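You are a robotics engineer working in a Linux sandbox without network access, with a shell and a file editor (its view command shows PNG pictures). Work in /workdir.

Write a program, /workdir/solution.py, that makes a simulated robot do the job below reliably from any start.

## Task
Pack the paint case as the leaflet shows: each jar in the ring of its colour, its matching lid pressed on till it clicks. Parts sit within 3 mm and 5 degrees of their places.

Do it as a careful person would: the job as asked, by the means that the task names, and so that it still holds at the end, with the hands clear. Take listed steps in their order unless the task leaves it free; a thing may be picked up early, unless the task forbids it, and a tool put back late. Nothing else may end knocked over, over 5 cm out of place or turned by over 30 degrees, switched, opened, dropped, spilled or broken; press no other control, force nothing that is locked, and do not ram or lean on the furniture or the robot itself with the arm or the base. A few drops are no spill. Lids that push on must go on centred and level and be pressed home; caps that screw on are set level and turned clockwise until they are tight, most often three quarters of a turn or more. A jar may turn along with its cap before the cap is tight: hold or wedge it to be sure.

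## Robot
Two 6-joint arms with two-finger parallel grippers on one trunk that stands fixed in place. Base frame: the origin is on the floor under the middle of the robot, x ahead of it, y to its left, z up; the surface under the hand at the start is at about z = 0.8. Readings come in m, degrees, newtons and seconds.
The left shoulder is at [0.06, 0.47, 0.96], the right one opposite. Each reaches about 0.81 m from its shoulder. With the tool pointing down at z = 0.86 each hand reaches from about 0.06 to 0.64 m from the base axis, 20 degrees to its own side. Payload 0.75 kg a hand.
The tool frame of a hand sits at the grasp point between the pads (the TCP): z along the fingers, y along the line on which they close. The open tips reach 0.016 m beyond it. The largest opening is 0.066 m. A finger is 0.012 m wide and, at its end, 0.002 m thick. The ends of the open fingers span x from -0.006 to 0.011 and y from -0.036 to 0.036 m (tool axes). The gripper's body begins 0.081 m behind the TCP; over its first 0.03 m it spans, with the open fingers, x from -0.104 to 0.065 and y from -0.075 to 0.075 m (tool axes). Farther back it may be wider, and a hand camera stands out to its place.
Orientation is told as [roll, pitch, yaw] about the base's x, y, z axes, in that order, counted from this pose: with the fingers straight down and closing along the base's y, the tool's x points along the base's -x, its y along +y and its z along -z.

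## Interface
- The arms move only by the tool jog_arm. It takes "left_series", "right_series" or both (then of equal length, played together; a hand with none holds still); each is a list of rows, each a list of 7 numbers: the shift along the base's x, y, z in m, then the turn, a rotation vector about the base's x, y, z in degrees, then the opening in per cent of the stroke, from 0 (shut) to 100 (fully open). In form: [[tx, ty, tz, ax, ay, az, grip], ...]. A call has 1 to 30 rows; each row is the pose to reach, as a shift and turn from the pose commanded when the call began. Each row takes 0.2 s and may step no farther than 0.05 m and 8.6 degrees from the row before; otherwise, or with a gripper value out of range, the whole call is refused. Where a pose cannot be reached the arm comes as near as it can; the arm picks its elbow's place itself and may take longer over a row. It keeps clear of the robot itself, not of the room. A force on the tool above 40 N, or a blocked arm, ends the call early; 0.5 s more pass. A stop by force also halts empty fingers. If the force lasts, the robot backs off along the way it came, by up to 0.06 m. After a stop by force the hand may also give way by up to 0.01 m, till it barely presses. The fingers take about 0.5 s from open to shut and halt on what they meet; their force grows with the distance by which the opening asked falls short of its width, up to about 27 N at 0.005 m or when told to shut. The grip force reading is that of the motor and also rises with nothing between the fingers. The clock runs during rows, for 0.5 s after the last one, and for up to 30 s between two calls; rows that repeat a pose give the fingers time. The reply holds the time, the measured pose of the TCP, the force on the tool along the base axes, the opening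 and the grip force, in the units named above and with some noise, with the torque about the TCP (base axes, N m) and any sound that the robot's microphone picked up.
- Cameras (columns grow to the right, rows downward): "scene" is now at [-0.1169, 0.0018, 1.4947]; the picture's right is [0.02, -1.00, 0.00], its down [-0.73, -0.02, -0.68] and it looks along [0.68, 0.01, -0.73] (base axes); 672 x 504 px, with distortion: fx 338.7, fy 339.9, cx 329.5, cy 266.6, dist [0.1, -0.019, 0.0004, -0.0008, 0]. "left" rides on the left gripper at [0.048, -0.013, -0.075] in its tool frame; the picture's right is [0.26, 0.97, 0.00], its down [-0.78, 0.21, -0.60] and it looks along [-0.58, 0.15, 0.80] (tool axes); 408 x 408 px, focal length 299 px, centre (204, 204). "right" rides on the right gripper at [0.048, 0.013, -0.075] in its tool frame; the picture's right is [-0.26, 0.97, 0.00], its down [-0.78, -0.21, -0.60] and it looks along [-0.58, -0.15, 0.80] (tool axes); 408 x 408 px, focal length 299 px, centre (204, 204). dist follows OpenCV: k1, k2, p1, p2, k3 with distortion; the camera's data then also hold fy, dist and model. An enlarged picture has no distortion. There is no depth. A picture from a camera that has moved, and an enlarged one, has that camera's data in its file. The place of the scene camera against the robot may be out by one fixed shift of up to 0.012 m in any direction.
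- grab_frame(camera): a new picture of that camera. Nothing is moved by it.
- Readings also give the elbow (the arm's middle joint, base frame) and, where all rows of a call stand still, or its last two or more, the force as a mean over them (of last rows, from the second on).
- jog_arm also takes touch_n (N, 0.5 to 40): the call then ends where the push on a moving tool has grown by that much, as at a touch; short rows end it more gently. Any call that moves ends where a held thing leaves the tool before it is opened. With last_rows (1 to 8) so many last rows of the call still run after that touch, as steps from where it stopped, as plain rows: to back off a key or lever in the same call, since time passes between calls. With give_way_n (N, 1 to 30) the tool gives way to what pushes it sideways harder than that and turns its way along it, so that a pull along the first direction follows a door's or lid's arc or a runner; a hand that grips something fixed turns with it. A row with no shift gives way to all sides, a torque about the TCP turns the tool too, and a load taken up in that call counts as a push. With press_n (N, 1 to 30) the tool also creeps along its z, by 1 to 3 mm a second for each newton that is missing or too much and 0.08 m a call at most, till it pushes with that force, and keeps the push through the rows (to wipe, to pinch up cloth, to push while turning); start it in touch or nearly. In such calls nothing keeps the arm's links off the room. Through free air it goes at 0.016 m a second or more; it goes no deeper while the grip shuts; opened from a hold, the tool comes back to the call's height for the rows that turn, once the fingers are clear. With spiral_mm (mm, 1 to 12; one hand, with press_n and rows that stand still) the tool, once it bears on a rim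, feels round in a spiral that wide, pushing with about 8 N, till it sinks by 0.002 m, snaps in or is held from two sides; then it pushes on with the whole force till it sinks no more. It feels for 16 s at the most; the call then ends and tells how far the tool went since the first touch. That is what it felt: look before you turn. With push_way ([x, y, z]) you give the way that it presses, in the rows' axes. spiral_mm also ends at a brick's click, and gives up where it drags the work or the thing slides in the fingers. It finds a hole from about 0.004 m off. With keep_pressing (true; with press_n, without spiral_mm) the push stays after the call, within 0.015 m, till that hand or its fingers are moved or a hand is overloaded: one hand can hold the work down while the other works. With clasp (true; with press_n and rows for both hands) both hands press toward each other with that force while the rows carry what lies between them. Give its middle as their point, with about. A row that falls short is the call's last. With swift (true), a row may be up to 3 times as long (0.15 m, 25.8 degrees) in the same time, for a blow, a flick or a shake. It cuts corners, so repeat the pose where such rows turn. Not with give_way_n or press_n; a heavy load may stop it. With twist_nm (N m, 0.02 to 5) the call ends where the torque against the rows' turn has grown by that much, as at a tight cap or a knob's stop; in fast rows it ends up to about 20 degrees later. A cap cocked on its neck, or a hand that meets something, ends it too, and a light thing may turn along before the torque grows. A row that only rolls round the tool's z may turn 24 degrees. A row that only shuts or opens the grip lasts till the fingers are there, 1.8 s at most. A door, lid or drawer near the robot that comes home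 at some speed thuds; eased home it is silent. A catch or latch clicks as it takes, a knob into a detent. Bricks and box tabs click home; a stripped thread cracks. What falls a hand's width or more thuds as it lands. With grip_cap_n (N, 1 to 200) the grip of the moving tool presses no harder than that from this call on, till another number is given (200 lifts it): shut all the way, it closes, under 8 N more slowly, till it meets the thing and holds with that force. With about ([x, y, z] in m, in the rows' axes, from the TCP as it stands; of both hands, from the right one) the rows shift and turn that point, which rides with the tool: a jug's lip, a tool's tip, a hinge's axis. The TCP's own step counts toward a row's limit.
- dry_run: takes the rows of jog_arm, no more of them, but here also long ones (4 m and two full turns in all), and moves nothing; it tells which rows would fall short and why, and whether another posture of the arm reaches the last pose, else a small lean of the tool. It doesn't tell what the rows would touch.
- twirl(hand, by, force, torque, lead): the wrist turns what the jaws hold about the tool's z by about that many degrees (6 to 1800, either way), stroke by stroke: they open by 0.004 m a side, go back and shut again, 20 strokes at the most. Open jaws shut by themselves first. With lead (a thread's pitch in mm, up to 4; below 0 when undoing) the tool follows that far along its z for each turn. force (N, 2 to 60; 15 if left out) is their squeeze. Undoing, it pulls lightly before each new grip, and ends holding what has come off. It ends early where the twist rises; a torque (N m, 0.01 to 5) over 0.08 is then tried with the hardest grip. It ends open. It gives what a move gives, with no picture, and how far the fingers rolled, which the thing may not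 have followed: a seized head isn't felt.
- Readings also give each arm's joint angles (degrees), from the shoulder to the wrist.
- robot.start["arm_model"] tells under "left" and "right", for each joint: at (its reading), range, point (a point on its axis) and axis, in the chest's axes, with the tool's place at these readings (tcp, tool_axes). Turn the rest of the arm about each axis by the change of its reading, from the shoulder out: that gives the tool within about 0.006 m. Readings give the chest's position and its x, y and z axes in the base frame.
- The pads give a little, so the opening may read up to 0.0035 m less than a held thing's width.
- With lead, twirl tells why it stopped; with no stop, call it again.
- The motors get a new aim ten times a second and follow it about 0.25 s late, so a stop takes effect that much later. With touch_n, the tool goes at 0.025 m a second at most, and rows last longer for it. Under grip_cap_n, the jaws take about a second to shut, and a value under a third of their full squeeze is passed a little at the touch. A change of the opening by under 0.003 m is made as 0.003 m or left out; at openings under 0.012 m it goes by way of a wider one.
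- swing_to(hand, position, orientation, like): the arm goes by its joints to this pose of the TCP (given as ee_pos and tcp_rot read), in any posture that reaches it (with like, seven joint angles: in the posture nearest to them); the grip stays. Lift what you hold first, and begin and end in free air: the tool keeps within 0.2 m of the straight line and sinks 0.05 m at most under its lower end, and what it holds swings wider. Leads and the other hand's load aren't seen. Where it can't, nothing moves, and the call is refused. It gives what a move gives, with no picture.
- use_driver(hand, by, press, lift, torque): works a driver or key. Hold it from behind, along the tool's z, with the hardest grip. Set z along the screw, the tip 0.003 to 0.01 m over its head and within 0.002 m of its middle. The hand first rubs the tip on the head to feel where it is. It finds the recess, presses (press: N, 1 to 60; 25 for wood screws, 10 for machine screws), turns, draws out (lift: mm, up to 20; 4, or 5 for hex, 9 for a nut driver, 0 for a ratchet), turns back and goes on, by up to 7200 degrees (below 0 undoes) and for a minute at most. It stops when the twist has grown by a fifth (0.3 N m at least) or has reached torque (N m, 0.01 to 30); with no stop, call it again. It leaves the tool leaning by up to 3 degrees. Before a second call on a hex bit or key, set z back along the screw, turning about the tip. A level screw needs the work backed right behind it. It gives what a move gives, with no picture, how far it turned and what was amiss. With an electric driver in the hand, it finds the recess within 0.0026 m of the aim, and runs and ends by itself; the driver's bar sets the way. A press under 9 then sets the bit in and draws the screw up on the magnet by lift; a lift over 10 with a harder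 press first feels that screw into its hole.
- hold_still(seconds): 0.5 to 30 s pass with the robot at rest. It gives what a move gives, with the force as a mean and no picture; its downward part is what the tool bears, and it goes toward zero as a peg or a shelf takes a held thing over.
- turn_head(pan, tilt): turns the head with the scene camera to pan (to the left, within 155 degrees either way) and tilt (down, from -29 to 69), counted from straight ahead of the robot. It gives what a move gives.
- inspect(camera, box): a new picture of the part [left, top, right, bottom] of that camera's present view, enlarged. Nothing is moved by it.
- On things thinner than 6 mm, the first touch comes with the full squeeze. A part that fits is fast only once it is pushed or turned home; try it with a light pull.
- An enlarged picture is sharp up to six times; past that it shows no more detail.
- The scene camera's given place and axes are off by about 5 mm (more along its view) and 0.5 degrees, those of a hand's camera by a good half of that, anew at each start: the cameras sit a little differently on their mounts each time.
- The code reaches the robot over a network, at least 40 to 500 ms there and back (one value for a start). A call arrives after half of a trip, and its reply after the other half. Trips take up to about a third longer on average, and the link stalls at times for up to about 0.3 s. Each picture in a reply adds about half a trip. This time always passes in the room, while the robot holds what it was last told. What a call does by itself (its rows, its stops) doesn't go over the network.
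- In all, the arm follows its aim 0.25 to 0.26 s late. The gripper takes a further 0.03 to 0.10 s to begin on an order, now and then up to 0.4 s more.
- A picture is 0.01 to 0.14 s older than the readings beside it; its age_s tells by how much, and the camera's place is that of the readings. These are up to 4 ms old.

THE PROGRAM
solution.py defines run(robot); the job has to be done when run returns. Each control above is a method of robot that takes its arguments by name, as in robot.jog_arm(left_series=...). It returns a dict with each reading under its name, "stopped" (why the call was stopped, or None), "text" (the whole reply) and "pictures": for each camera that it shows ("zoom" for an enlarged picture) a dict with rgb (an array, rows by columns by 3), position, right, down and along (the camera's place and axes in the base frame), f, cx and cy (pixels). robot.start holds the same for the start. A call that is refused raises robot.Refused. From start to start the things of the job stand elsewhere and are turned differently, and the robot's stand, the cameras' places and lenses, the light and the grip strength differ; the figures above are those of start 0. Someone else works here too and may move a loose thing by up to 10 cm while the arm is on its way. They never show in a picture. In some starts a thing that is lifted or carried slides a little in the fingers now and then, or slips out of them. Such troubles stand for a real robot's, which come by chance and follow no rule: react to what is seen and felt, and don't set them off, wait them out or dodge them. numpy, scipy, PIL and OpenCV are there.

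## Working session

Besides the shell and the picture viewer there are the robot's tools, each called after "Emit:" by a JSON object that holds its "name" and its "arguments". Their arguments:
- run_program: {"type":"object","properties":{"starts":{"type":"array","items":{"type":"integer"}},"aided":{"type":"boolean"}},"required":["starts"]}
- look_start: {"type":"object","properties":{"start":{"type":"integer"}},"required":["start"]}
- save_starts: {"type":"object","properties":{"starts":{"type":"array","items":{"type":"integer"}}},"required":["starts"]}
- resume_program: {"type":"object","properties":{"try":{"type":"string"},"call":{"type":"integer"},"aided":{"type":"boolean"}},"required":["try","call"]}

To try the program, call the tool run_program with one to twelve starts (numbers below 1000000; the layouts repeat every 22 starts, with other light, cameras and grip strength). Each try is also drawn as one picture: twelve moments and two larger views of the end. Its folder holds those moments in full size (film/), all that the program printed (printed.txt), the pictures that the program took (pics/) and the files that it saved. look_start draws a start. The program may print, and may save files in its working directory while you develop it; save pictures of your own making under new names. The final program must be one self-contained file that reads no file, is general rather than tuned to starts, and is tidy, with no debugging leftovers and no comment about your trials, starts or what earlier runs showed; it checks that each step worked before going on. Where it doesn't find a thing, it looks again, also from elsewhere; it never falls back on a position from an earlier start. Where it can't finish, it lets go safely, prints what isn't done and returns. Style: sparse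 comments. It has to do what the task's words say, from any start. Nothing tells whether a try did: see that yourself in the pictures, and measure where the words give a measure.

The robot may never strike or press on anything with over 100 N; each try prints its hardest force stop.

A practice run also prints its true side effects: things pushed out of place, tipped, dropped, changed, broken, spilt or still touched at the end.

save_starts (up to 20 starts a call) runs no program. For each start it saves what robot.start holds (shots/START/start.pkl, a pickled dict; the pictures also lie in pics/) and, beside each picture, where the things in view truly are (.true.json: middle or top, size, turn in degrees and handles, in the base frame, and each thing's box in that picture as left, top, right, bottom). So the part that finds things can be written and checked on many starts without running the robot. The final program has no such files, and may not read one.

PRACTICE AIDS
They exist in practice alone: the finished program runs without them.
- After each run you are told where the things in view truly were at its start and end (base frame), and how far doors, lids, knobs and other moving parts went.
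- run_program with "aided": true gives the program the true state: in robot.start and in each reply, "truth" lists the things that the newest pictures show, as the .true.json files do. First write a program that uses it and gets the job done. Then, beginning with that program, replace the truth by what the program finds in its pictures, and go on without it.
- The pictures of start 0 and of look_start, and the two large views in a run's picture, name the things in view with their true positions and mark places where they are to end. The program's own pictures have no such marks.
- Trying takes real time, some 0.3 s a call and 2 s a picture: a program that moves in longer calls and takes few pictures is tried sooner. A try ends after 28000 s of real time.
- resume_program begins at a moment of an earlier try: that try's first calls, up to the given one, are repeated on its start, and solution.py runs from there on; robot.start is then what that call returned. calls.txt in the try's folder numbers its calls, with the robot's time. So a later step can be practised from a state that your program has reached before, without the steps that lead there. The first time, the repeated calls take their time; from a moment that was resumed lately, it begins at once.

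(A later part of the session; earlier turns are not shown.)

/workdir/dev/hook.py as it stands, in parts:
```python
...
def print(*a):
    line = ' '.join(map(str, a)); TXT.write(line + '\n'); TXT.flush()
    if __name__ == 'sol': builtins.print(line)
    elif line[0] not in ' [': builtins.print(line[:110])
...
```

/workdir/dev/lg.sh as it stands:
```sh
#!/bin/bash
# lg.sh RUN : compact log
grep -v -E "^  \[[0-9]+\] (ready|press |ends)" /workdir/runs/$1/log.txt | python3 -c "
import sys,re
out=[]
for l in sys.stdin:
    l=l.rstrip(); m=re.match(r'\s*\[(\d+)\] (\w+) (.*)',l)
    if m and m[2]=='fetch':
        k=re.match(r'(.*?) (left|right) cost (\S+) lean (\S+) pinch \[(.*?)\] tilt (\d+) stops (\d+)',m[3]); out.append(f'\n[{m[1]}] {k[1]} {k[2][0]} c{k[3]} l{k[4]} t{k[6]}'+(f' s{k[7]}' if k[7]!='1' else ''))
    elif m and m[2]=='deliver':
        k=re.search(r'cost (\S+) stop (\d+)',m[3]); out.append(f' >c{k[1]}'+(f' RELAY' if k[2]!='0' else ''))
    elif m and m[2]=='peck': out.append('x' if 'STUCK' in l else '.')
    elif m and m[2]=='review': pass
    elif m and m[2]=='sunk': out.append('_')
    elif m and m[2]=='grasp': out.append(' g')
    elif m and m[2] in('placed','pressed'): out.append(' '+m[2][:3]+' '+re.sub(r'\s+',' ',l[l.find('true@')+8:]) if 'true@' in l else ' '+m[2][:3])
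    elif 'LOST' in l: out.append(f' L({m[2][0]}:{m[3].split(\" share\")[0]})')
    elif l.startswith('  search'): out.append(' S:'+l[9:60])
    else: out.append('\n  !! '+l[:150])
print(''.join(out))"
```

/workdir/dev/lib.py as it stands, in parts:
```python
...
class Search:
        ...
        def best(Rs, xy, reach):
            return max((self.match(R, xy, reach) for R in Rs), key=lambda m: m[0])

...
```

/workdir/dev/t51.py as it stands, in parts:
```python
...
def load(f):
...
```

```bash
cd /workdir; grep -h "] lag" runs/040_*/log.txt | awk '{print $(NF-1), $NF}' | sort -k1,1n -k2,2n | awk '{a[$1]=a[$1]" "$2} END{for(k in a) print k":"a[k]}'; grep -h "swing" runs/040_*/log.txt | cut -c1-200 | head -20; for s in 2019 2020 2021; do echo "== $s"; dev/lg.sh 040_start$s | grep -B2 -A3 '!!' | cut -c1-220; done
```

```text
0: 3.4
28: -4.5 -3.5 -3.5 -3.3 3.3 3.3 3.3 4.4
  [80] swing dark divider 0.32/0.71 0.08/0.71 0.09/0.67 0.12/0.66 0.14/0.68 0.20/0.69 0.32/0.71 0.19/0.69 0.13/0.76 0.18/0.87 0.10/0.87 0.09/0.81
  [297] swing red jar 0.42/0.97 0.09/0.96 0.11/0.98 0.13/1.00 0.11/0.99 0.27/0.97 0.42/0.97 0.42/0.97 0.08/0.97 0.13/0.97 0.17/1.00 0.20/1.00
  [583] swing black lid 0.47/0.96 0.25/0.89 0.29/0.91 0.32/0.95 0.30/0.95 0.46/0.96 0.47/0.96 0.47/0.95 0.19/0.94 0.14/0.90 0.30/0.90 0.31/0.90
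  [169] swing cup 0.49/0.98 0.13/1.00 0.18/0.96 0.20/0.95 0.18/0.96 0.51/0.99 0.49/0.98 0.33/0.98 0.22/0.98 0.14/0.99 0.13/0.98 0.08/0.99
  [315] swing white jar 0.40/0.98 0.11/0.99 0.14/0.98 0.13/1.00 0.30/1.00 0.27/1.00 0.40/0.98 0.47/0.98 0.26/0.97 0.19/0.97 0.19/0.98 0.16/1.00
  [317] swing white jar 0.48/0.98 0.13/0.98 0.22/0.99 0.17/1.00 0.25/1.00 0.24/0.97 0.48/0.98 0.35/0.97 0.35/0.97 0.25/0.97 0.28/0.99 0.26/0.98
  [486] swing yellow lid 0.35/0.95 0.14/0.85 0.17/0.87 0.38/0.95 0.39/0.95 0.35/0.96 0.35/0.95 0.36/0.95 0.30/0.94 0.21/0.95 0.21/0.91 0.21/0.93
  [489] swing yellow lid 0.34/0.95 0.16/0.85 0.15/0.85 0.31/0.93 0.34/0.89 0.33/0.95 0.34/0.95 0.33/0.95 0.26/0.94 0.24/0.94 0.19/0.87 0.25/0.89
  [525] swing black lid 0.42/0.96 0.24/0.87 0.30/0.87 0.29/0.86 0.29/0.96 0.40/0.96 0.42/0.96 0.44/0.95 0.19/0.95 0.13/0.96 0.29/0.84 0.31/0.85
  [561] swing white lid 0.46/0.96 0.42/0.88 0.37/0.91 0.34/0.95 0.34/0.95 0.39/0.96 0.46/0.96 0.46/0.96 0.19/0.97 0.14/0.98 0.43/0.91 0.41/0.89
  [564] swing white lid 0.46/0.96 0.41/0.89 0.36/0.90 0.34/0.95 0.33/0.95 0.42/0.96 0.46/0.96 0.46/0.96 0.15/0.94 0.14/0.97 0.43/0.90 0.38/0.89
  [396] swing yellow lid 0.47/0.95 0.34/0.92 0.34/0.92 0.25/0.94 0.30/0.95 0.41/0.94 0.47/0.95 0.29/0.93 0.18/0.92 0.27/0.92 0.27/0.92 0.42/0.93
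  [123] swing muller 0.44/0.88 0.09/0.91 0.13/0.87 0.19/0.89 0.16/0.89 0.24/0.89 0.44/0.88 0.23/0.85 0.23/0.71 0.23/0.69 0.18/0.74 0.19/0.79
  [129] swing muller 0.42/0.91 0.07/0.91 0.14/0.89 0.22/0.89 0.20/0.88 0.25/0.95 0.42/0.91 0.24/0.83 0.24/0.72 0.23/0.69 0.20/0.73 0.19/0.81
  [269] swing red jar 0.48/0.98 0.11/0.97 0.10/0.96 0.09/0.96 0.13/0.97 0.45/0.97 0.48/0.98 0.13/0.96 0.15/0.97 0.18/0.99 0.20/0.99 0.16/0.97
  [293] swing white jar 0.48/0.97 0.12/0.98 0.12/0.98 0.10/0.98 0.20/0.96 0.48/0.97 0.48/0.97 0.28/0.96 0.20/0.97 0.15/0.98 0.13/0.99 0.17/1.00
  [295] swing white jar 0.45/0.97 0.21/0.97 0.19/0.98 0.18/0.97 0.14/0.99 0.45/0.97 0.45/0.97 0.38/0.97 0.25/0.95 0.22/0.96 0.22/0.97 0.27/0.97
  [298] swing white jar 0.44/0.97 0.21/0.97 0.19/0.97 0.19/0.98 0.17/0.98 0.25/0.93 0.44/0.97 0.25/0.97 0.27/0.98 0.19/0.98 0.20/0.98 0.23/0.97
  [317] swing blue jar 0.37/0.97 0.13/0.95 0.11/0.96 0.12/0.96 0.12/0.95 0.12/0.96 0.37/0.97 0.14/0.97 0.12/0.97 0.12/0.97 0.13/0.96 0.14/0.95
  [322] swing blue jar 0.47/0.97 0.09/0.96 0.12/0.96 0.15/0.95 0.15/0.95 0.47/0.97 0.47/0.97 0.33/0.95 0.13/0.98 0.12/0.97 0.19/0.97 0.21/0.96
== 2019
[56] dark divider r c0.1 l0 t1 g >c0.0..xx......_ pla  [ 0.69 -0.6 -0. ] tilt 0
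[114] muller r c0.4 l16 t0 g >c0.2._
  !!   [138] foot muller [ 0.6   1.12 -1.07  0.35  0.18  0.  ] true@138 [ 1.63 -0.1  -0.55] tilt 0_
  !!   [143] foot muller [ 0.61 -1.27 -0.92  0.1  -0.17  0.  ] true@143 [ 1.59 -2.1  -0.55] tilt 0_
  !!   [149] foot muller [-0.66 -0.49 -0.86 -0.16 -0.21  0.  ] true@149 [-0.39 -1.07 -0.55] tilt 1 pla  [-0.39 -1.07 -0.55] tilt 0
[152] bottle r c0.1 l8 t1 g >c0.0._
  !!   [176] foot bottle [ 0.43  0.12  1.15 -0.09 -0.29  0.  ] true@176 [ 0.66  0.83 -0.1 ] tilt 0 pla  [ 0.64 -0.17 -0.1 ] tilt 0
[179] cup r c0.1 l8 t0 g
  !!   [189] swing cup 0.37/0.97 0.09/0.98 0.16/0.98 0.14/0.98 0.13/0.98 0.22/0.97 0.37/0.97 0.18/0.97 0.09/0.97 0.11/0.80 0.17/0.82 0.17/0.84 >c0.0
  !!   [191] swing cup 0.43/0.97 0.16/0.99 0.23/0.98 0.27/0.98 0.23/0.97 0.34/0.97 0.43/0.97 0.30/0.97 0.12/0.97 0.17/0.82 0.26/0.90 0.22/0.87
  !!   [194] swing cup 0.42/0.97 0.16/0.99 0.19/0.97 0.32/0.98 0.23/0.98 0.42/0.97 0.42/0.97 0.31/0.97 0.10/0.96 0.15/0.88 0.22/0.87 0.22/0.87._
  !!   [202] swing cup 0.46/0.97 0.21/0.99 0.21/0.97 0.28/0.98 0.33/0.98 0.23/0.96 0.46/0.97 0.35/0.96 0.12/0.93 0.13/0.81 0.24/0.87 0.27/0.85
  !!   [202] foot cup [-0.49  0.84  1.26 -0.08 -0.19  0.  ] true@202 [-0.59  0.92  0.5 ] tilt 0 pla  [-0.59 0.92 0.5 ] tilt 0
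[205] soap r c0.0 l0 t2 g >c0.0._
  !!   [229] foot soap [ 0.59 -0.76  0.3  -0.24 -0.24 -0.03] true@229 [ 1.39 -1.19 -0.  ] tilt 0 pla  [ 1.39 -1.19 -0. ] tilt 0
[237] soap r c0.0 l0 t0 g >c0.0._
  !!   [261] foot soap [ 0.07  0.13  0.03 -0.02 -0.18  0.17] true@261 [ 0.41 -0.18 -0.  ] tilt 0 pla  [ 0.41 -0.18 -0. ] tilt 0
[264] red jar l c0.1 l8 t0 g >c0.0._ pla  [-0.44 0.08 -0. ] tilt 0
[289] yellow jar l c0.0 l0 t0 L(l:yellow jar)
  !! the yellow jar is not where it was S:s yellow jar [(0.79, 0, (388, 395)), (0.46, 10, (37 S:l yellow jar [(0.74, 0, (389, 394)), (0.74, 0, (389
[305] yellow jar l c0.0 l0 t0 g >c0.0._ pla  [ 0.53 -0.92 0. ] tilt 0
[330] black jar l c0.0 l0 t0 g >c0.0._ pla  [-0.56 0.07 -0. ] tilt 0
[354] white jar l c0.0 l0 t1 g >c0.0._ pla  [-0.48 -0.89 -0. ] tilt 0
[378] blue jar l c0.0 l0 t0 g >c0.0._ pla  [-0.57 0.09 -0. ] tilt 0
[411] green jar l c9.3 l100 t88 s217 g
  !!   [423] swing green jar 0.33/0.96 0.07/1.00 0.08/0.97 0.12/0.97 0.13/0.96 0.33/0.96 0.33/0.96 0.33/0.96 0.16/0.91 0.19/0.92 0.21/0.92 0.12/0.97 >c5.9 RELAY
  !!   [426] swing green jar 0.45/0.97 0.11/0.98 0.09/0.98 0.17/0.96 0.37/0.97 0.45/0.97 0.45/0.97 0.45/0.97 0.08/0.89 0.22/0.91 0.16/0.94 0.07/0.96_
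[437] green jar l c2.6 l40 t88 g >c0.8._ pla  [ 0.41 -0.92 0. ] tilt 0
[463] red lid l c0.3 l8 t1 g >c0.0. pla  [-0.09 -1.27 1.7 ] tilt 0 pre  [-0.09 -1.26 -0.3 ] tilt 0
[500] green lid l c0.2 l0 t1 g >c0.0. pla pre
[536] yellow lid l c0.9 l24 t24 g >c0.3. pla  [-0.5 -1.03 1.7 ] tilt 0 pre  [-0.49 -1.03 -0.3 ] tilt 0
[574] black lid l c0.2 l0 t1 g >c0.0
  !!   [586] swing black lid 0.46/0.96 0.26/0.88 0.36/0.89 0.38/0.95 0.41/0.95 0.44/0.96 0.46/0.96 0.36/0.95 0.29/0.95 0.18/0.91 0.27/0.90 0.40/0.92
  !!   [589] swing black lid 0.47/0.96 0.33/0.86 0.38/0.93 0.36/0.92 0.39/0.96 0.44/0.96 0.47/0.96 0.36/0.95 0.24/0.95 0.15/0.97 0.23/0.90 0.37/0.89. pla pre
[610] white lid l c0.2 l0 t4 g
  !!   [620] swing white lid 0.44/0.96 0.20/0.98 0.41/0.96 0.28/0.95 0.27/0.96 0.28/0.95 0.44/0.96 0.30/0.95 0.34/0.94 0.29/0.96 0.17/0.98 0.40/0.95 >c0.0. pla  [ 0.11 -1.02 1.7 ] tilt 0 pre  [ 0.1 -1.02 -0.3 ] tilt 0
[647] blue lid l c1.0 l24 t31 g >c0.2. pla pre
  !! The case is packed.
  !! END calls 690 t=1507 clock=1065 303448
== 2020
[59] dark divider r c0.1 l0 t0 g >c0.0..._ pla [ 0.66 -0.72 -0. ] tilt 0
[90] muller r c0.1 l8 t1 g >c0.0._
  !!   [114] foot muller [-1.57  0.   -0.25 -0.34  0.23  0.  ] true@114 [-0.78 -0.15 -0.55] tilt 1_
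  !!   [119] foot muller [ 0.8  -0.27 -0.37  0.1   0.05  0.  ] true@119 [ 1.19 -0.46 -0.55] tilt 0 pla  [ 1.19 -0.46 -0.55] tilt 0
[122] bottle r c0.0 l0 t1 g >c0.0._
  !!   [146] foot bottle [ 1.3  -0.37  1.36  0.09 -0.14  0.  ] true@146 [ 1.99 -0.28 -0.1 ] tilt 0_
  !!   [151] foot bottle [ 0.11  0.46  1.45  0.13 -0.14  0.  ] true@151 [ 1.16  0.86 -0.1 ] tilt 0 pla  [ 1.16 0.86 -0.1 ] tilt 0
[154] cup r c0.0 l0 t0 g
  !!   [164] swing cup 0.47/0.98 0.14/0.98 0.18/0.98 0.26/0.99 0.21/0.98 0.20/0.97 0.47/0.98 0.35/0.98 0.10/0.98 0.09/0.92 0.17/0.88 0.24/0.90 >c0.1._
  !!   [177] swing cup 0.48/0.98 0.18/0.98 0.20/0.99 0.29/0.98 0.35/0.97 0.48/0.98 0.48/0.98 0.36/0.97 0.15/0.95 0.16/0.92 0.29/0.94 0.28/0.89
  !!   [177] foot cup [ 0.03  0.51  1.06  0.12 -0.15  0.  ] true@177 [ 0.26 -0.17  0.5 ] tilt 0 pla  [0.42 0.81 0.5 ] tilt 0
[180] soap r c0.1 l8 t16 g >c0.0._
  !!   [204] foot soap [-0.28  0.37  0.14  0.21 -0.16  0.26] true@204 [ 1.07  0.   -0.  ] tilt 0 pla  [ 0.08 0.16 -0. ] tilt 0
[212] red jar l c0.3 l16 t0 g
  !!   [222] swing red jar 0.47/0.97 0.09/0.96 0.10/0.96 0.08/0.97 0.16/0.95 0.27/0.97 0.47/0.97 0.19/0.97 0.12/0.96 0.12/0.96 0.15/0.97 0.16/0.95 >c0.1._ pla  [-0.2 -0.96 -0. ] tilt 0
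[235] black jar l c0.1 l8 t1 g >c0.0._ pla  [ 0.81 -0.91 -0. ] tilt 0
[259] yellow jar l c0.0 l0 t0 g
  !!   [269] swing yellow jar 0.16/0.94 0.08/0.90 0.07/0.91 0.15/0.92 0.40/0.95 0.27/0.92 0.16/0.94 0.06/0.91 0.08/0.94 0.07/0.93 0.08/0.94 0.05/0.93 >c0.0._ pla  [ 0.25 0.05 -0. ] tilt 0
[283] white jar l c0.0 l0 t0 g >c0.0._ pla  [-0.6 -0.75 0. ] tilt 0
[307] blue jar l c0.0 l0 t0 g >c0.0._ pla  [0.28 0.27 0. ] tilt 0
[331] green jar l c0.0 l0 t0 g >c0.0._ pla  [ 0.41 -0.7 -0. ] tilt 0
[355] red lid l c0.7 l16 t23 g >c0.1. pla  [0.7 0.57 1.7 ] tilt 0 pre  [ 0.54 -0.41 -0.3 ] tilt 0
[392] black lid l c0.3 l8 t2
  !!   [395] lag black lid 28 -3.3 g >c0.0x. pla pre
[434] yellow lid l c0.7 l8 t21
  !! the yellow lid has to be taken in another way
[440] yellow lid l c0.9 l16 t18 g >c0.2. pla  [-0.21 -1.07 1.7 ] tilt 0 pre  [-0.21 -1.07 -0.3 ] tilt 0
[479] white lid l c0.2 l0 t3
  !!   [482] lag white lid 28 -3.5 g >c0.0. pla  [ 0.13 -1.38 1.7 ] tilt 0 pre  [ 0.29 -0.38 -0.3 ] tilt 0
[515] blue lid l c0.2 l0 t2 g >c0.0. pla pre
[552] green lid l c0.2 l0 t1 g >c0.0. pla pre
  !! The case is packed.
  !! END calls 597 t=1208 clock=867 272188
== 2021
 S:s mill [(0.49, 0, (466, -653)), (0.48, 0, (465, -65 S:l black jar [(0.51, 87, (592, 310)), (0.51, 87, (59 S:l yellow lid [(0.66, 23, (365, 192)), (0.66, 23, (3 S:l blue lid [(0.77, 39, (366, 138)), (0.72, 2, (364,
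[28] pale divider r c0.1 l0 t0 g
  !!   [39] swing pale divider 0.29/0.71 0.07/0.77 0.20/0.68 0.23/0.65 0.29/0.64 0.28/0.66 0.29/0.71 0.31/0.68 0.20/0.65 0.13/0.68 0.24/0.89 0.26/0.90 >c0.0
  !!   [41] swing pale divider 0.29/0.71 0.06/0.79 0.15/0.67 0.20/0.65 0.25/0.66 0.35/0.65 0.29/0.71 0.25/0.70 0.24/0.67 0.08/0.74 0.08/0.82 0.11/0.81.._ pla [ 1.02 0.36 -0. ] tilt 0
[64] dark divider r c0.1 l0 t2 g >c0.0..._ pla [ 0.67 -0.74 -0. ] tilt 0
[95] muller r c0.3 l16 t0 g
  !!   [105] swing muller 0.42/0.97 0.08/0.90 0.06/0.90 0.12/0.85 0.13/0.88 0.12/0.95 0.42/0.97 0.15/0.93 0.12/0.82 0.11/0.72 0.10/0.72 0.09/0.76 >c0.1._
  !!   [119] foot muller [ 0.6   0.6  -0.02 -0.51 -0.28  0.  ] true@119 [ 1.65  0.89 -0.55] tilt 1 pla  [ 1.63 -0.1 -0.55] tilt 0
[122] bottle r c0.1 l8 t1 g >c0.1._
  !!   [146] foot bottle [ 1.06  0.2   0.98  0.52 -0.11  0.  ] true@146 [ 1.64 -0.19 -0.1 ] tilt 0_
  !!   [151] foot bottle [-0.19 -0.31  1.49  0.07 -0.13  0.  ] true@151 [-0.36 -0.15 -0.1 ] tilt 1 pla  [ 0.64 -0.17 -0.1 ] tilt 0
[154] cup r c0.0 l0 t1 g >c0.1._
  !!   [178] foot cup [ 0.16 -0.52  0.59 -0.24  0.04  0.  ] true@178 [ 0.4  -0.09  0.5 ] tilt 0 pla  [ 0.4 -0.09 0.5 ] tilt 0
[181] soap r c0.0 l0 t1 g >c0.0._
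  !!   [205] foot soap [ 0.01 -0.82  0.14 -0.05 -0.12  0.08] true@205 [ 0.39 -1.18 -0.  ] tilt 0 pla  [ 0.39 -1.18 -0. ] tilt 0
[221] red jar l c4.5 l8 t0 s21 g >c4.5 RELAY_
[244] red jar r c1.4 l16 t0 g >c1.2._ pla  [ 1.56 0.05 -0. ] tilt 0
[269] yellow jar l c2.8 l40 t0 g
  !!   [280] swing yellow jar 0.43/0.97 0.09/0.97 0.10/1.00 0.07/0.97 0.09/0.97 0.24/0.97 0.43/0.97 0.15/0.95 0.14/0.99 0.23/0.96 0.24/0.96 0.14/0.99 >c1.5
  !!   [282] swing yellow jar 0.38/0.98 0.10/0.98 0.08/0.95 0.07/0.97 0.10/0.98 0.21/0.97 0.38/0.98 0.19/0.98 0.15/0.97 0.22/0.97 0.23/0.97 0.15/0.95
  !!   [285] swing yellow jar 0.44/0.98 0.11/0.97 0.08/0.95 0.09/0.96 0.11/0.93 0.14/0.94 0.44/0.98 0.20/0.98 0.14/0.97 0.25/0.97 0.23/0.97 0.16/0.95.
  !! the yellow jar is caught on the way down >c1.5
  !!   [293] swing yellow jar 0.32/0.98 0.08/0.98 0.07/0.95 0.07/0.96 0.10/0.97 0.20/0.97 0.32/0.98 0.17/0.95 0.17/0.97 0.20/0.97 0.19/0.97 0.13/0.96
  !!   [296] swing yellow jar 0.35/0.95 0.08/0.96 0.08/0.96 0.09/0.94 0.12/0.93 0.20/0.92 0.35/0.95 0.18/0.97 0.15/0.97 0.20/0.97 0.21/0.96 0.14/0.97._ pla  [ 1.55 0.06 -0. ] tilt 0
[306] white jar l c1.7 l32 t0 g
  !!   [316] swing white jar 0.24/0.98 0.11/0.97 0.09/0.97 0.12/1.00 0.10/0.96 0.16/0.98 0.24/0.98 0.17/0.97 0.15/0.97 0.08/0.97 0.11/0.98 0.11/0.97 >c0.8
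  !!   [318] swing white jar 0.37/0.98 0.14/0.97 0.14/0.97 0.10/0.99 0.13/0.98 0.28/0.98 0.37/0.98 0.21/0.98 0.18/0.98 0.16/0.97 0.16/0.97 0.17/0.96
  !!   [321] swing white jar 0.31/0.96 0.16/0.96 0.15/0.96 0.09/1.00 0.13/0.92 0.21/0.93 0.31/0.96 0.18/0.98 0.19/0.97 0.14/0.95 0.17/0.96 0.15/0.97._ pla  [ 0.52 -0.91 -0. ] tilt 0
[330] green jar l c0.7 l24 t0 g
  !!   [340] swing green jar 0.31/0.97 0.05/0.98 0.06/0.97 0.04/0.96 0.08/0.95 0.31/0.97 0.31/0.97 0.15/0.96 0.07/0.96 0.14/0.97 0.15/0.97 0.12/0.96 >c0.3
  !!   [342] swing green jar 0.42/0.97 0.10/0.96 0.10/0.97 0.11/0.98 0.11/0.95 0.42/0.97 0.42/0.97 0.42/0.97 0.12/0.96 0.18/0.97 0.21/0.98 0.18/0.96
  !!   [345] swing green jar 0.47/0.97 0.13/0.97 0.13/0.96 0.14/0.98 0.12/0.96 0.47/0.97 0.47/0.97 0.27/0.97 0.14/0.96 0.26/0.97 0.29/0.97 0.22/0.95._ pla  [ 0.42 0.08 -0. ] tilt 0
[354] blue jar l c1.6 l32 t1 g
  !!   [364] swing blue jar 0.43/0.97 0.10/0.97 0.11/0.96 0.10/0.98 0.12/0.96 0.43/0.97 0.43/0.97 0.19/0.98 0.12/0.97 0.14/0.97 0.14/0.95 0.15/0.97 >c0.9x._ pla  [-0.57 0.09 -0. ] tilt 0
[391] black jar l c9.1 l112 t88 s208 g >c6.7 RELAY
  !!   [406] swing black jar 0.44/0.97 0.10/0.98 0.10/0.97 0.13/0.94 0.21/0.96 0.45/0.98 0.44/0.97 0.43/0.98 0.15/0.99 0.23/0.92 0.27/0.94 0.13/0.98_
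[417] black jar r c3.8 l40 t89 g
  !!   [428] swing black jar 0.46/0.96 0.17/0.94 0.14/0.93 0.09/0.97 0.12/0.96 0.41/0.95 0.46/0.96 0.46/0.96 0.20/0.98 0.13/0.98 0.12/0.98 0.10/0.98 >c1.3
  !!   [434] swing black jar 0.47/0.97 0.19/0.96 0.15/0.96 0.14/0.97 0.19/0.97 0.35/0.96 0.47/0.97 0.49/0.95 0.21/0.99 0.14/0.97 0.17/0.98 0.14/0.98._ pla  [-0.56 0.07 -0. ] tilt 0
[443] white lid l c2.2 l32 t4 g >c0.8
  !!   [457] swing white lid 0.40/0.96 0.11/0.91 0.12/0.91 0.08/0.90 0.10/0.93 0.40/0.96 0.40/0.96 0.25/0.96 0.21/0.88 0.31/0.85 0.11/0.90 0.10/0.89 L(s:white jar)
  !!   [460] swing white lid 0.40/0.96 0.15/0.87 0.13/0.91 0.10/0.91 0.09/0.91 0.40/0.96 0.40/0.96 0.24/0.96 0.29/0.89 0.28/0.88 0.12/0.88 0.14/0.88xx
  !!   [470] swing white lid 0.45/0.96 0.13/0.92 0.11/0.89 0.10/0.95 0.11/0.92 0.44/0.96 0.45/0.96 0.25/0.95 0.20/0.88 0.21/0.91 0.13/0.88 0.10/0.88 L(s:white jar). pla  [1.02 1.29 1.7 ] tilt 0 pre  [ 1.02 1.29 -0.3 ] ti
[492] yellow lid l c3.4 l40 t30 g >c1.6. pla  [0.34 0.88 1.7 ] tilt 0 pre  [ 0.32 -0.13 -0.3 ] tilt 0
[541] red lid l c4.7 l0 t4 s31 g >c4.5 RELAY_
[564] red lid r c1.4 l24 t0 g >c0.4. pla  [-0.12 -0.34 1.7 ] tilt 0 pre  [-0.12 -0.32 -0.3 ] tilt 0
[600] green lid l c1.3 l24 t2 g
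  !!   [611] swing green lid 0.46/0.96 0.33/0.96 0.16/0.96 0.14/0.95 0.17/0.95 0.46/0.96 0.46/0.96 0.33/0.96 0.26/0.97 0.22/0.99 0.42/0.94 0.18/0.95 >c0.3. pla pre
[637] blue lid l c2.1 l32 t21 g >c0.7. pla pre
[675] black lid l c3.7 l40 t1 g >c1.6xx. pla pre
  !! The case is packed.
  !! END calls 731 t=1871 clock=1443 259456
```

```bash
cd /workdir; ls runs/040_start2005 | head -20; ls runs | cut -c1-3 | uniq -c | tr '\n' ' '; cat dev/conv.py; python3 - <<'E'
import json,glob
f=sorted(glob.glob('/workdir/shots/*/pics/*.true.json'))[0]
d=json.load(open(f)); print(json.dumps(d)[:1500])
E
```

```text
calls.txt
film
film.png
log.pkl
log.txt
pics
printed.txt
solution.py
      1 003       1 004       1 005       1 006       1 007       1 008      11 009       1 010       1 011       1 012       1 013       1 014       1 015       1 016       1 017       2 018       4 019      12 020       2 021       4 022       6 023       8 024       4 025      10 026       8 027       8 028       1 029       1 030       1 031       8 032       8 033       8 034      11 035       2 036       4 037       8 038       8 039      10 040 import sys,glob,pickle,os
for f in glob.glob(f'/workdir/runs/{sys.argv[1]}_*/log.stream'):
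    L=[]; h=open(f,'rb')
    try:
        while 1: L.append(pickle.load(h))
    except Exception: pass
    pickle.dump(L,open(f[:-6]+'pkl','wb')); os.remove(f)
{"time_s": 0.0, "things": [{"name": "beech paint case", "centre": [0.47, -0.001, 0.817], "size": [0.32, 0.15, 0.035], "yaw": -96.0, "tilt": 0, "foot_top_z": [0.8, 0.835], "box": [0, 68, 180, 242]}, {"name": "white pigment jar", "centre": [0.47, 0.384, 0.831], "size": [0.036, 0.036, 0.046], "yaw": -90.0, "tilt": 0, "foot_top_z": [0.808, 0.854]}, {"name": "yellow pigment jar", "centre": [0.57, 0.323, 0.831], "size": [0.036, 0.036, 0.046], "yaw": -31.0, "tilt": 0, "foot_top_z": [0.808, 0.854], "box": [235, 256, 260, 292]}, {"name": "red pigment jar", "centre": [0.54, 0.456, 0.831], "size": [0.036, 0.036, 0.046], "yaw": -90.0, "tilt": 0, "foot_top_z": [0.808, 0.854]}, {"name": "green pigment jar", "centre": [0.603, 0.256, 0.826], "size": [0.036, 0.036, 0.046], "yaw": 166.0, "tilt": 57, "foot_top_z": [0.796, 0.857], "box": [187, 258, 214, 293]}, {"name": "blue pigment jar", "centre": [0.481, 0.487, 0.831], "size": [0.036, 0.036, 0.046], "yaw": 134.0, "tilt": 0, "foot_top_z": [0.808, 0.854]}, {"name": "black pigment jar", "centre": [0.526, 0.388, 0.831], "size": [0.036, 0.036, 0.046], "yaw": 139.0, "tilt": 0, "foot_top_z": [0.808, 0.854], "box": [284, 247, 306, 284]}, {"name": "pale divider", "centre": [0.5, -0.275, 0.828], "size": [0.125, 0.006, 0.04], "yaw": -90.0, "tilt": 0, "foot_top_z": [0.808, 0.848]}, {"name": "dark divider", "centre": [0.55, -0.275, 0.828], "size": [0.141, 0.006, 0.04], "yaw": -90.0, "tilt": 0, "foot_top_z": [0.808, 0.848]}, {"name": "teal stone muller", "c
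```

```bash
cd /workdir; cat > dev/final_off.py <<'E'
"final true offsets of tools over aided runs: case pose is refined from jars and dividers"
import sys,glob,pickle,numpy as np,os
np.set_printoptions(precision=1,suppress=True,linewidth=170)
G={'white pigment jar':(-120,32),'yellow pigment jar':(-62,32),'red pigment jar':(-4,32),'green pigment jar':(-120,-32),'blue pigment jar':(-62,-32),'black pigment jar':(-4,-32),'pale divider':(93,0),'dark divider':(93,0),'beech paint case':(0,0)}
TOOLS={'teal stone muller':(62,35),'brown binder bottle':(124,35),'white mixing cup':(62,-35),'pink brush soap':(124,-35)}
def offs(T):
    c=T['beech paint case']; best=None
    for a in np.radians(c['yaw']+np.linspace(-.5,.5,21)):
        R=np.array([[np.cos(a),np.sin(a)],[-np.sin(a),np.cos(a)]])
        e=np.array([R@(np.array(T[n]['centre'][:2])-c['centre'][:2])*1e3-g for n,g in G.items()])
        m=np.clip(e.mean(0),-.4,.4); s=((e-m)**2).sum()
        if best is None or s<best[0]: best=s,R,m
    s,R,m=best
    return np.array([R@(np.array(T[n]['centre'][:2])-c['centre'][:2])*1e3-g-m for n,g in TOOLS.items()]),(s/9)**.5
if __name__=='__main__':
    A=[]
    for f in sorted(sum([glob.glob(f'/workdir/runs/{k}_*/log.pkl') for k in sys.argv[1:]],[])):
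        T={}
        for name,k,r in pickle.load(open(f,'rb')):
            for t in r.get('truth',[]): T[t['name']]=t
        if len(T)<13: continue
        o,s=offs(T)
        if s>3 or abs(o).max()>8: continue
        A.append(o); print(f.split('/')[-2],*o,f'{s:.1f}',np.hypot(*o.T).max().round(1))
    A=np.array(A); print('mean',*A.mean(0)); print('sd',*A.std(0)); print(np.sort(np.hypot(A[...,0],A[...,1]).ravel())[-12:])
E
python3 dev/final_off.py 032 033 034 040; python3 - <<'E'
import json,glob
f=sorted(glob.glob('/workdir/shots/*/pics/*.true.json'))[0]
for t in json.load(open(f))['things'][9:]: print(t)
E
```

```text
032_start1024 [ 0.8 -1.1] [ 0.2 -1.1] [-1.  -1.3] [ 0.5 -0.7] 0.7 1.7
032_start337 [-0.  -0.1] [ 0.5 -1.1] [-0.2 -0.8] [ 0.3 -1.8] 0.7 1.8
032_start440 [ 0.8 -2.1] [ 1.9 -0.7] [0.6 0.6] [-0.  -0.2] 0.5 2.2
032_start441 [ 1.2 -1.2] [1.3 0.1] [0.9 0.6] [ 0.1 -0.2] 0.8 1.7
032_start442 [0.  0.3] [ 1.2 -0.1] [-0.1  0.1] [-0.1  0.5] 0.6 1.2
032_start443 [1.1 0.1] [2.2 0.9] [0.6 0.1] [-0.3  0.9] 0.6 2.3
032_start448 [ 0.1 -0.6] [1.  1.5] [ 0.2 -0.6] [0.2 0.5] 1.0 1.8
032_start449 [-0.6 -0.3] [ 0.4 -0.8] [-0.1  0.6] [0.9 0.2] 0.6 0.9
033_start1024 [-0.3 -0.9] [ 0.1 -0.7] [ 0.4 -0.5] [-0.2 -0.1] 0.6 0.9
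033_start337 [ 0.9 -0.1] [0.6 0.1] [-0.1 -0.7] [ 0.4 -1.6] 0.7 1.6
033_start550 [0.1 0.9] [0.5 0.3] [-0.6 -0.5] [-0.2 -1.1] 0.5 1.1
033_start551 [ 1.9 -1.2] [ 2.  -0.9] [ 0.6 -0.5] [ 0.8 -0.2] 0.3 2.2
033_start555 [1.7 0.1] [0.  0.2] [1.8 0.7] [ 0.2 -0.1] 0.6 2.0
033_start560 [ 1.3 -1.7] [-0.3  0.8] [0.1 0.1] [0.4 0.5] 0.7 2.1
033_start563 [ 0.  -0.1] [ 1.  -0.4] [0.5 0.8] [-0.5  0.6] 0.6 1.1
034_start324 [ 1.1 -0.6] [ 1.1 -0.4] [1.5 0.4] [-0.5  0.5] 0.6 1.5
034_start550 [0.1 0.1] [1.3 0.8] [-0.6  0.7] [-0.2  0.3] 0.6 1.6
034_start551 [0.3 0.1] [0.3 1.1] [0.7 1. ] [0.9 0. ] 0.7 1.2
034_start556 [ 1.4 -1.1] [ 0.4 -0.1] [ 0.4 -1.1] [ 0.4 -0.1] 0.6 1.8
034_start557 [-0.3 -0.9] [1.5 0.2] [-0.2 -1.6] [ 1.6 -0.5] 0.8 1.7
034_start558 [ 0.1 -1.1] [ 0.1 -1.1] [ 1.1 -0.1] [ 0.1 -0.1] 0.6 1.1
034_start563 [-0.2 -1. ] [-0.1  0.9] [0.4 1. ] [ 0.4 -0.2] 0.7 1.1
034_start571 [-0.4 -0.1] [1.6 0.9] [ 0.5 -0.1] [ 0.5 -1.1] 0.7 1.8
040_start2005 [ 0.7 -0. ] [ 0.7 -0.3] [ 1.1 -0.1] [0.2 0.7] 0.6 1.2
040_start2013 [-0.2 -0.2] [-0.2  0.4] [1.4 0.8] [ 1.4 -0.6] 0.4 1.6
040_start2014 [-0.2 -0.6] [-0.8 -0.4] [ 0.3 -0.3] [ 0.5 -1.2] 0.5 1.3
040_start2015 [-0.9 -0.4] [0.2 0.1] [-0.7 -0.5] [-0.6  0.1] 0.7 1.0
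040_start2016 [-0.  -1.6] [ 1.  -0.7] [0.1 0.3] [0.2 0.3] 0.5 1.6
040_start2017 [ 0.3 -1.9] [0.3 2. ] [0.2 0.1] [ 1.2 -1. ] 0.7 2.0
040_start2018 [-0.3 -0.6] [0.7 0.7] [ 0.2 -0.6] [ 0.2 -0.3] 0.7 1.0
040_start2019 [-0.3 -0.8] [0.7 0. ] [-0.6  1.2] [0.4 0. ] 0.8 1.4
040_start2020 [ 1.3 -0.2] [1.3 0.9] [0.3 1.1] [-0.   0.2] 0.8 1.6
040_start2021 [ 0.7 -0.5] [-0.3 -0.3] [-0.3 -0.5] [-0.3 -1.3] 0.6 1.4
mean [ 0.4 -0.6] [0.7 0.1] [0.3 0. ] [ 0.3 -0.2]
sd [0.7 0.7] [0.7 0.8] [0.6 0.7] [0.5 0.7]
[1.8 1.8 1.8 1.9 2.  2.  2.1 2.1 2.2 2.2 2.2 2.3]
{'name': 'teal stone muller', 'centre': [0.522, -0.451, 0.841], 'size': [0.045, 0.045, 0.072], 'yaw': 79.0, 'tilt': 18, 'foot_top_z': [0.798, 0.883]}
{'name': 'brown binder bottle', 'centre': [0.37, -0.243, 0.851], 'size': [0.043, 0.043, 0.086], 'yaw': -89.0, 'tilt': 0, 'foot_top_z': [0.808, 0.894]}
{'name': 'white mixing cup', 'centre': [0.454, -0.394, 0.836], 'size': [0.046, 0.045, 0.056], 'yaw': 92.0, 'tilt': 0, 'foot_top_z': [0.808, 0.864]}
{'name': 'pink brush soap', 'centre': [0.459, -0.274, 0.837], 'size': [0.042, 0.042, 0.058], 'yaw': 171.0, 'tilt': 0, 'foot_top_z': [0.808, 0.866]}
{'name': 'white jar lid', 'centre': [0.395, 0.502, 0.812], 'size': [0.038, 0.038, 0.013], 'yaw': 68.0, 'tilt': 18, 'foot_top_z': [0.798, 0.826], 'box': [401, 205, 408, 224]}
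{'name': 'yellow jar lid', 'centre': [0.392, 0.363, 0.814], 'size': [0.038, 0.038, 0.013], 'yaw': 127.0, 'tilt': 0, 'foot_top_z': [0.808, 0.821], 'box': [314, 167, 346, 193]}
{'name': 'red jar lid', 'centre': [0.47, 0.24, 0.814], 'size': [0.038, 0.038, 0.013], 'yaw': -90.0, 'tilt': 0, 'foot_top_z': [0.808, 0.821], 'box': [205, 189, 233, 216]}
```

```bash
cd /workdir; grep -n -A8 "\[259\] fetch" runs/040_start2020/log.txt | cut -c1-200; cat dev/mont.py; python3 dev/mont.py 040_start2020 259-283
```

```text
81:[259] fetch yellow jar left cost 0.0 lean 0 pinch [ 0.  0. 27.] tilt 0 stops 1 t=684 clock=403
82-  [266] grasp yellow jar [-0.    0.2   0.16 -0.04 -0.02  0.15] lean 0 z 0.8070
83-  [269] swing yellow jar 0.16/0.94 0.08/0.90 0.07/0.91 0.15/0.92 0.40/0.95 0.27/0.92 0.16/0.94 0.06/0.91 0.08/0.94 0.07/0.93 0.08/0.94 0.05/0.93
84-  [269] deliver yellow jar cost 0.0 stop 0 w 30.7 
85-  [276] ready yellow jar [ 0.45  0.22 21.17  0.   -0.24  0.  ] lean 0
86-  [277] peck yellow jar 16 ok [-0.23  0.12 12.36  0.   -0.24  0.  ]
87-  [280] sunk yellow jar [ 0.77  0.56  0.34  0.11 -0.33  0.  ] true@280 [ 0.25  0.05 -0.  ] tilt 1
88-  [283] placed yellow jar [ 0.28  0.3   0.32  0.2  -0.41  0.  ] true@283 [ 0.25  0.05 -0.  ] tilt 0
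89-[283] fetch white jar left cost 0.0 lean 0 pinch [ 0.  0. 27.] tilt 0 stops 1 t=724 clock=436
import sys,pickle,cv2,numpy as np
run=sys.argv[1]; L=pickle.load(open(f'/workdir/runs/{run}/log.pkl','rb'))
ims=[]
for a in sys.argv[2:]:
    lo,hi=(map(int,a.split('-')) if '-' in a else (int(a),int(a)))
    for n in range(lo,hi+1):
        if L[n][0] in('grab_frame','inspect'):
            for k,p in L[n][2]['pictures'].items():
                im=p['rgb'][...,::-1].copy(); im=cv2.resize(im,(int(408*im.shape[1]/im.shape[0]),408)); im=im[:, (im.shape[1]-408)//2:][:,:408].copy()
                cv2.putText(im,f'{n} {k}',(4,16),0,.55,(0,255,255),1); ims.append(im)
ims=ims[:12]; w=min(len(ims),4 if len(ims)>6 else 3)
while len(ims)%w: ims.append(ims[0]*0)
cv2.imwrite('/tmp/m.jpg',np.vstack([np.hstack(ims[i:i+w]) for i in range(0,len(ims),w)]),[1,90])
```

View /tmp/m.jpg

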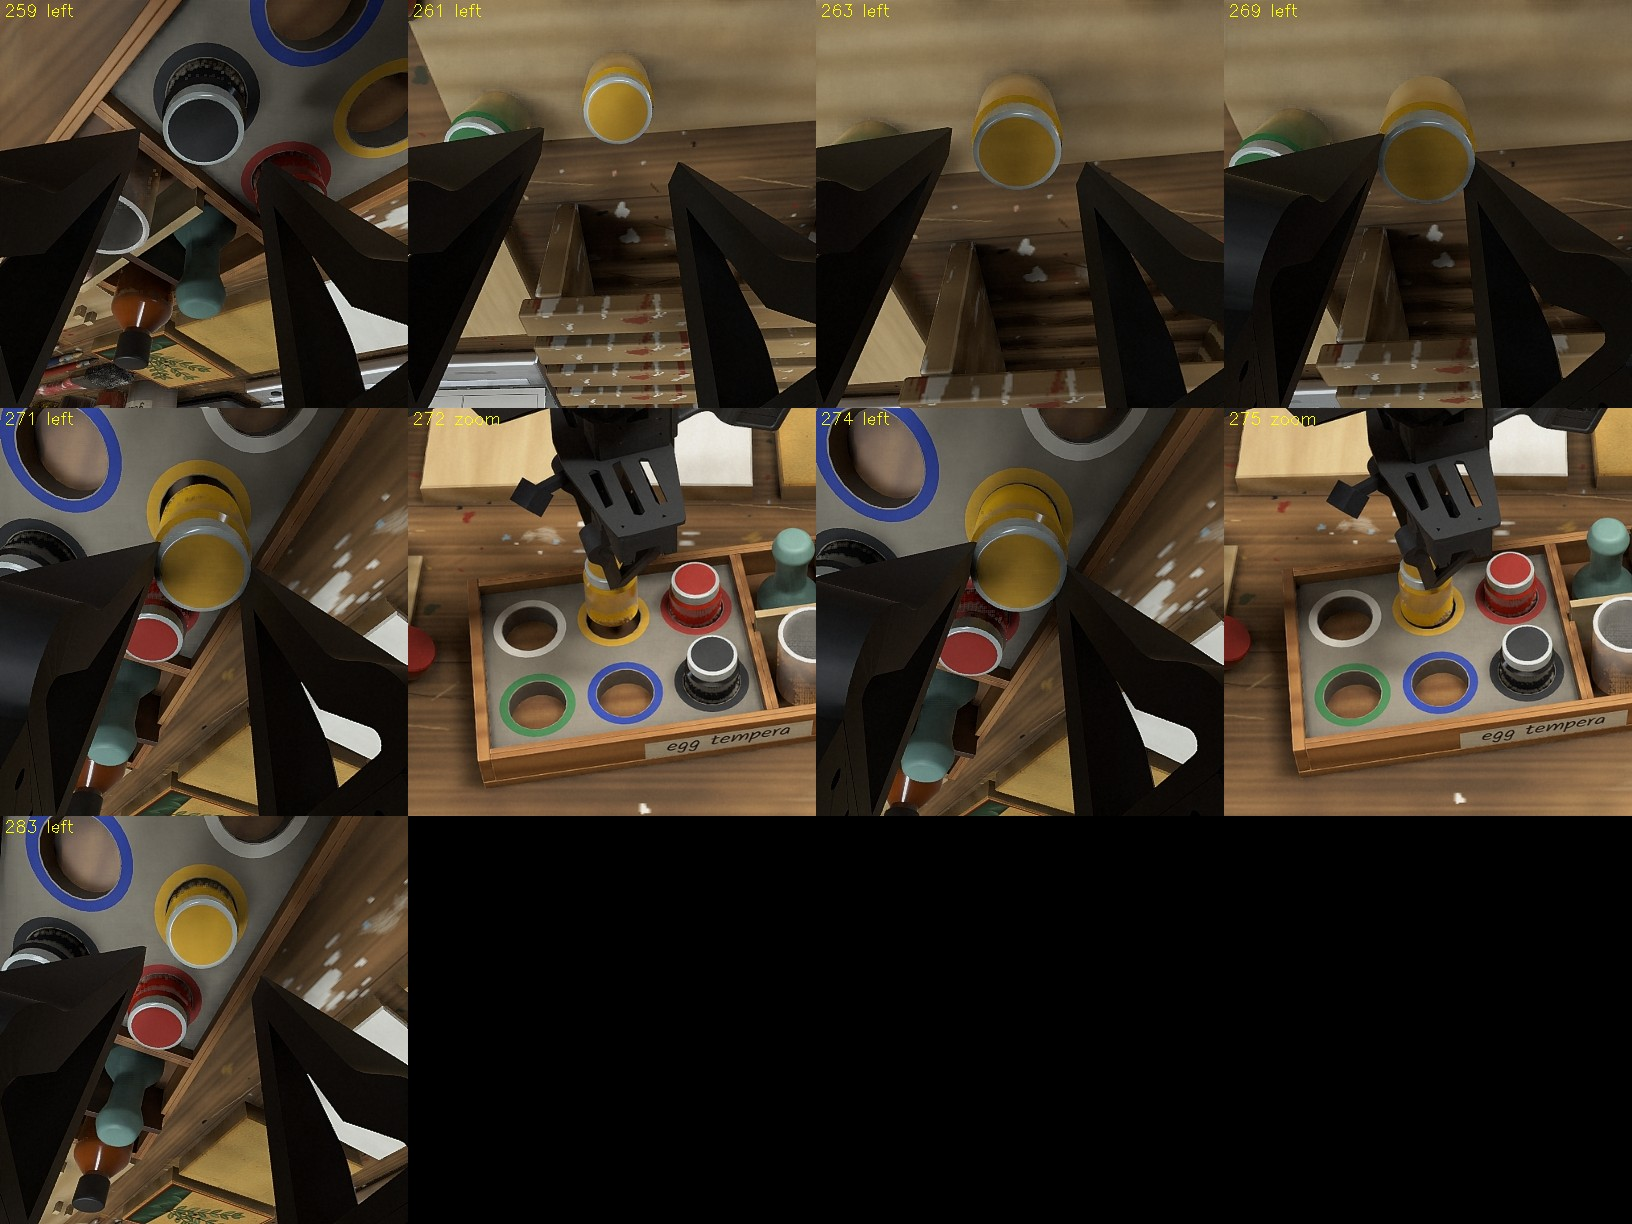

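```bash
cd /workdir; cat dev/replay.py; cat dev/t45.py; ls runs/035_start2005/pics | sed -n '/^2[89]/p;/^3[0-2]/p' | grep png | tr '\n' ' '; sed -n 283,300p runs/035_start2005/calls.txt | cut -c1-150; cat runs/035_start2005/printed.txt | cut -c1-150 | head; cat runs/035_start2005/pics/295*.json | head -c 700
```

```text
import sys,pickle,os
class Replay:
    class Refused(Exception): pass
    def __init__(s,run): s.L=pickle.load(open(f'/workdir/runs/{run}/log.pkl','rb')); s.start=s.L[0][2]; s.i=0
    def __getattr__(s,name):
        def f(**k):
            s.i+=1
            if s.i>=len(s.L) or s.L[s.i][0]!=name: print('DIVERGED at',s.i,name); raise SystemExit
            return s.L[s.i][2]
        return f
def module(path):
    g={'__name__':'sol'}; exec(compile(open(path).read(),path,'exec'),g); g['dump']=lambda:None; return g
if __name__=='__main__':
    os.makedirs('/tmp/rp',exist_ok=True); os.chdir('/tmp/rp'); os.system('rm -f ov_*')
    g=module(sys.argv[2] if len(sys.argv)>2 else f'/workdir/runs/{sys.argv[1]}/solution.py'); g['run'](Replay(sys.argv[1]))
import sys; from at import at
import os; os.system('rm -f /tmp/rp/ov_*')
try: g,P=at(sys.argv[1],int(sys.argv[2]),src='/tmp/N.py',quiet=False,save=1)
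except SystemExit: pass
295_right.png 296_zoom.png 299_right.png 300_zoom.png 321_right.png 322_zoom.png 324_zoom.png 325_zoom.png 326_zoom.png 327_zoom.png 328_zoom.png 329_zoom.png 283 450.1 s jog_arm
284 456.8 s jog_arm
285 458.7 s jog_arm
286 458.8 s grab_frame
287 459.6 s inspect
288 466.1 s jog_arm
289 466.3 s inspect
290 466.6 s inspect
291 466.8 s inspect
292 467.0 s inspect
293 467.2 s inspect
294 467.4 s inspect
295 467.6 s inspect
296 467.9 s inspect
297 476.0 s jog_arm
298 476.2 s grab_frame
299 477.3 s inspect
300 480.5 s jog_arm
the soap is caught on the way down
the soap is caught on the way down
the soap is not to be seen
the soap is not to be seen
the soap is not to be seen
the soap is not to be seen
the soap is not to be seen
the soap is not to be seen
the soap is not to be seen
the soap is not to be seen
{"position": [0.3705, -0.0633, 0.9802], "right": [0.1287, 0.9852, 0.1126], "down": [0.5247, -0.164, 0.8353], "along": [0.8415, -0.0485, -0.5381], "f": 299.0, "cx": 204.0, "cy": 204.0, "age_s": 0.032}
```

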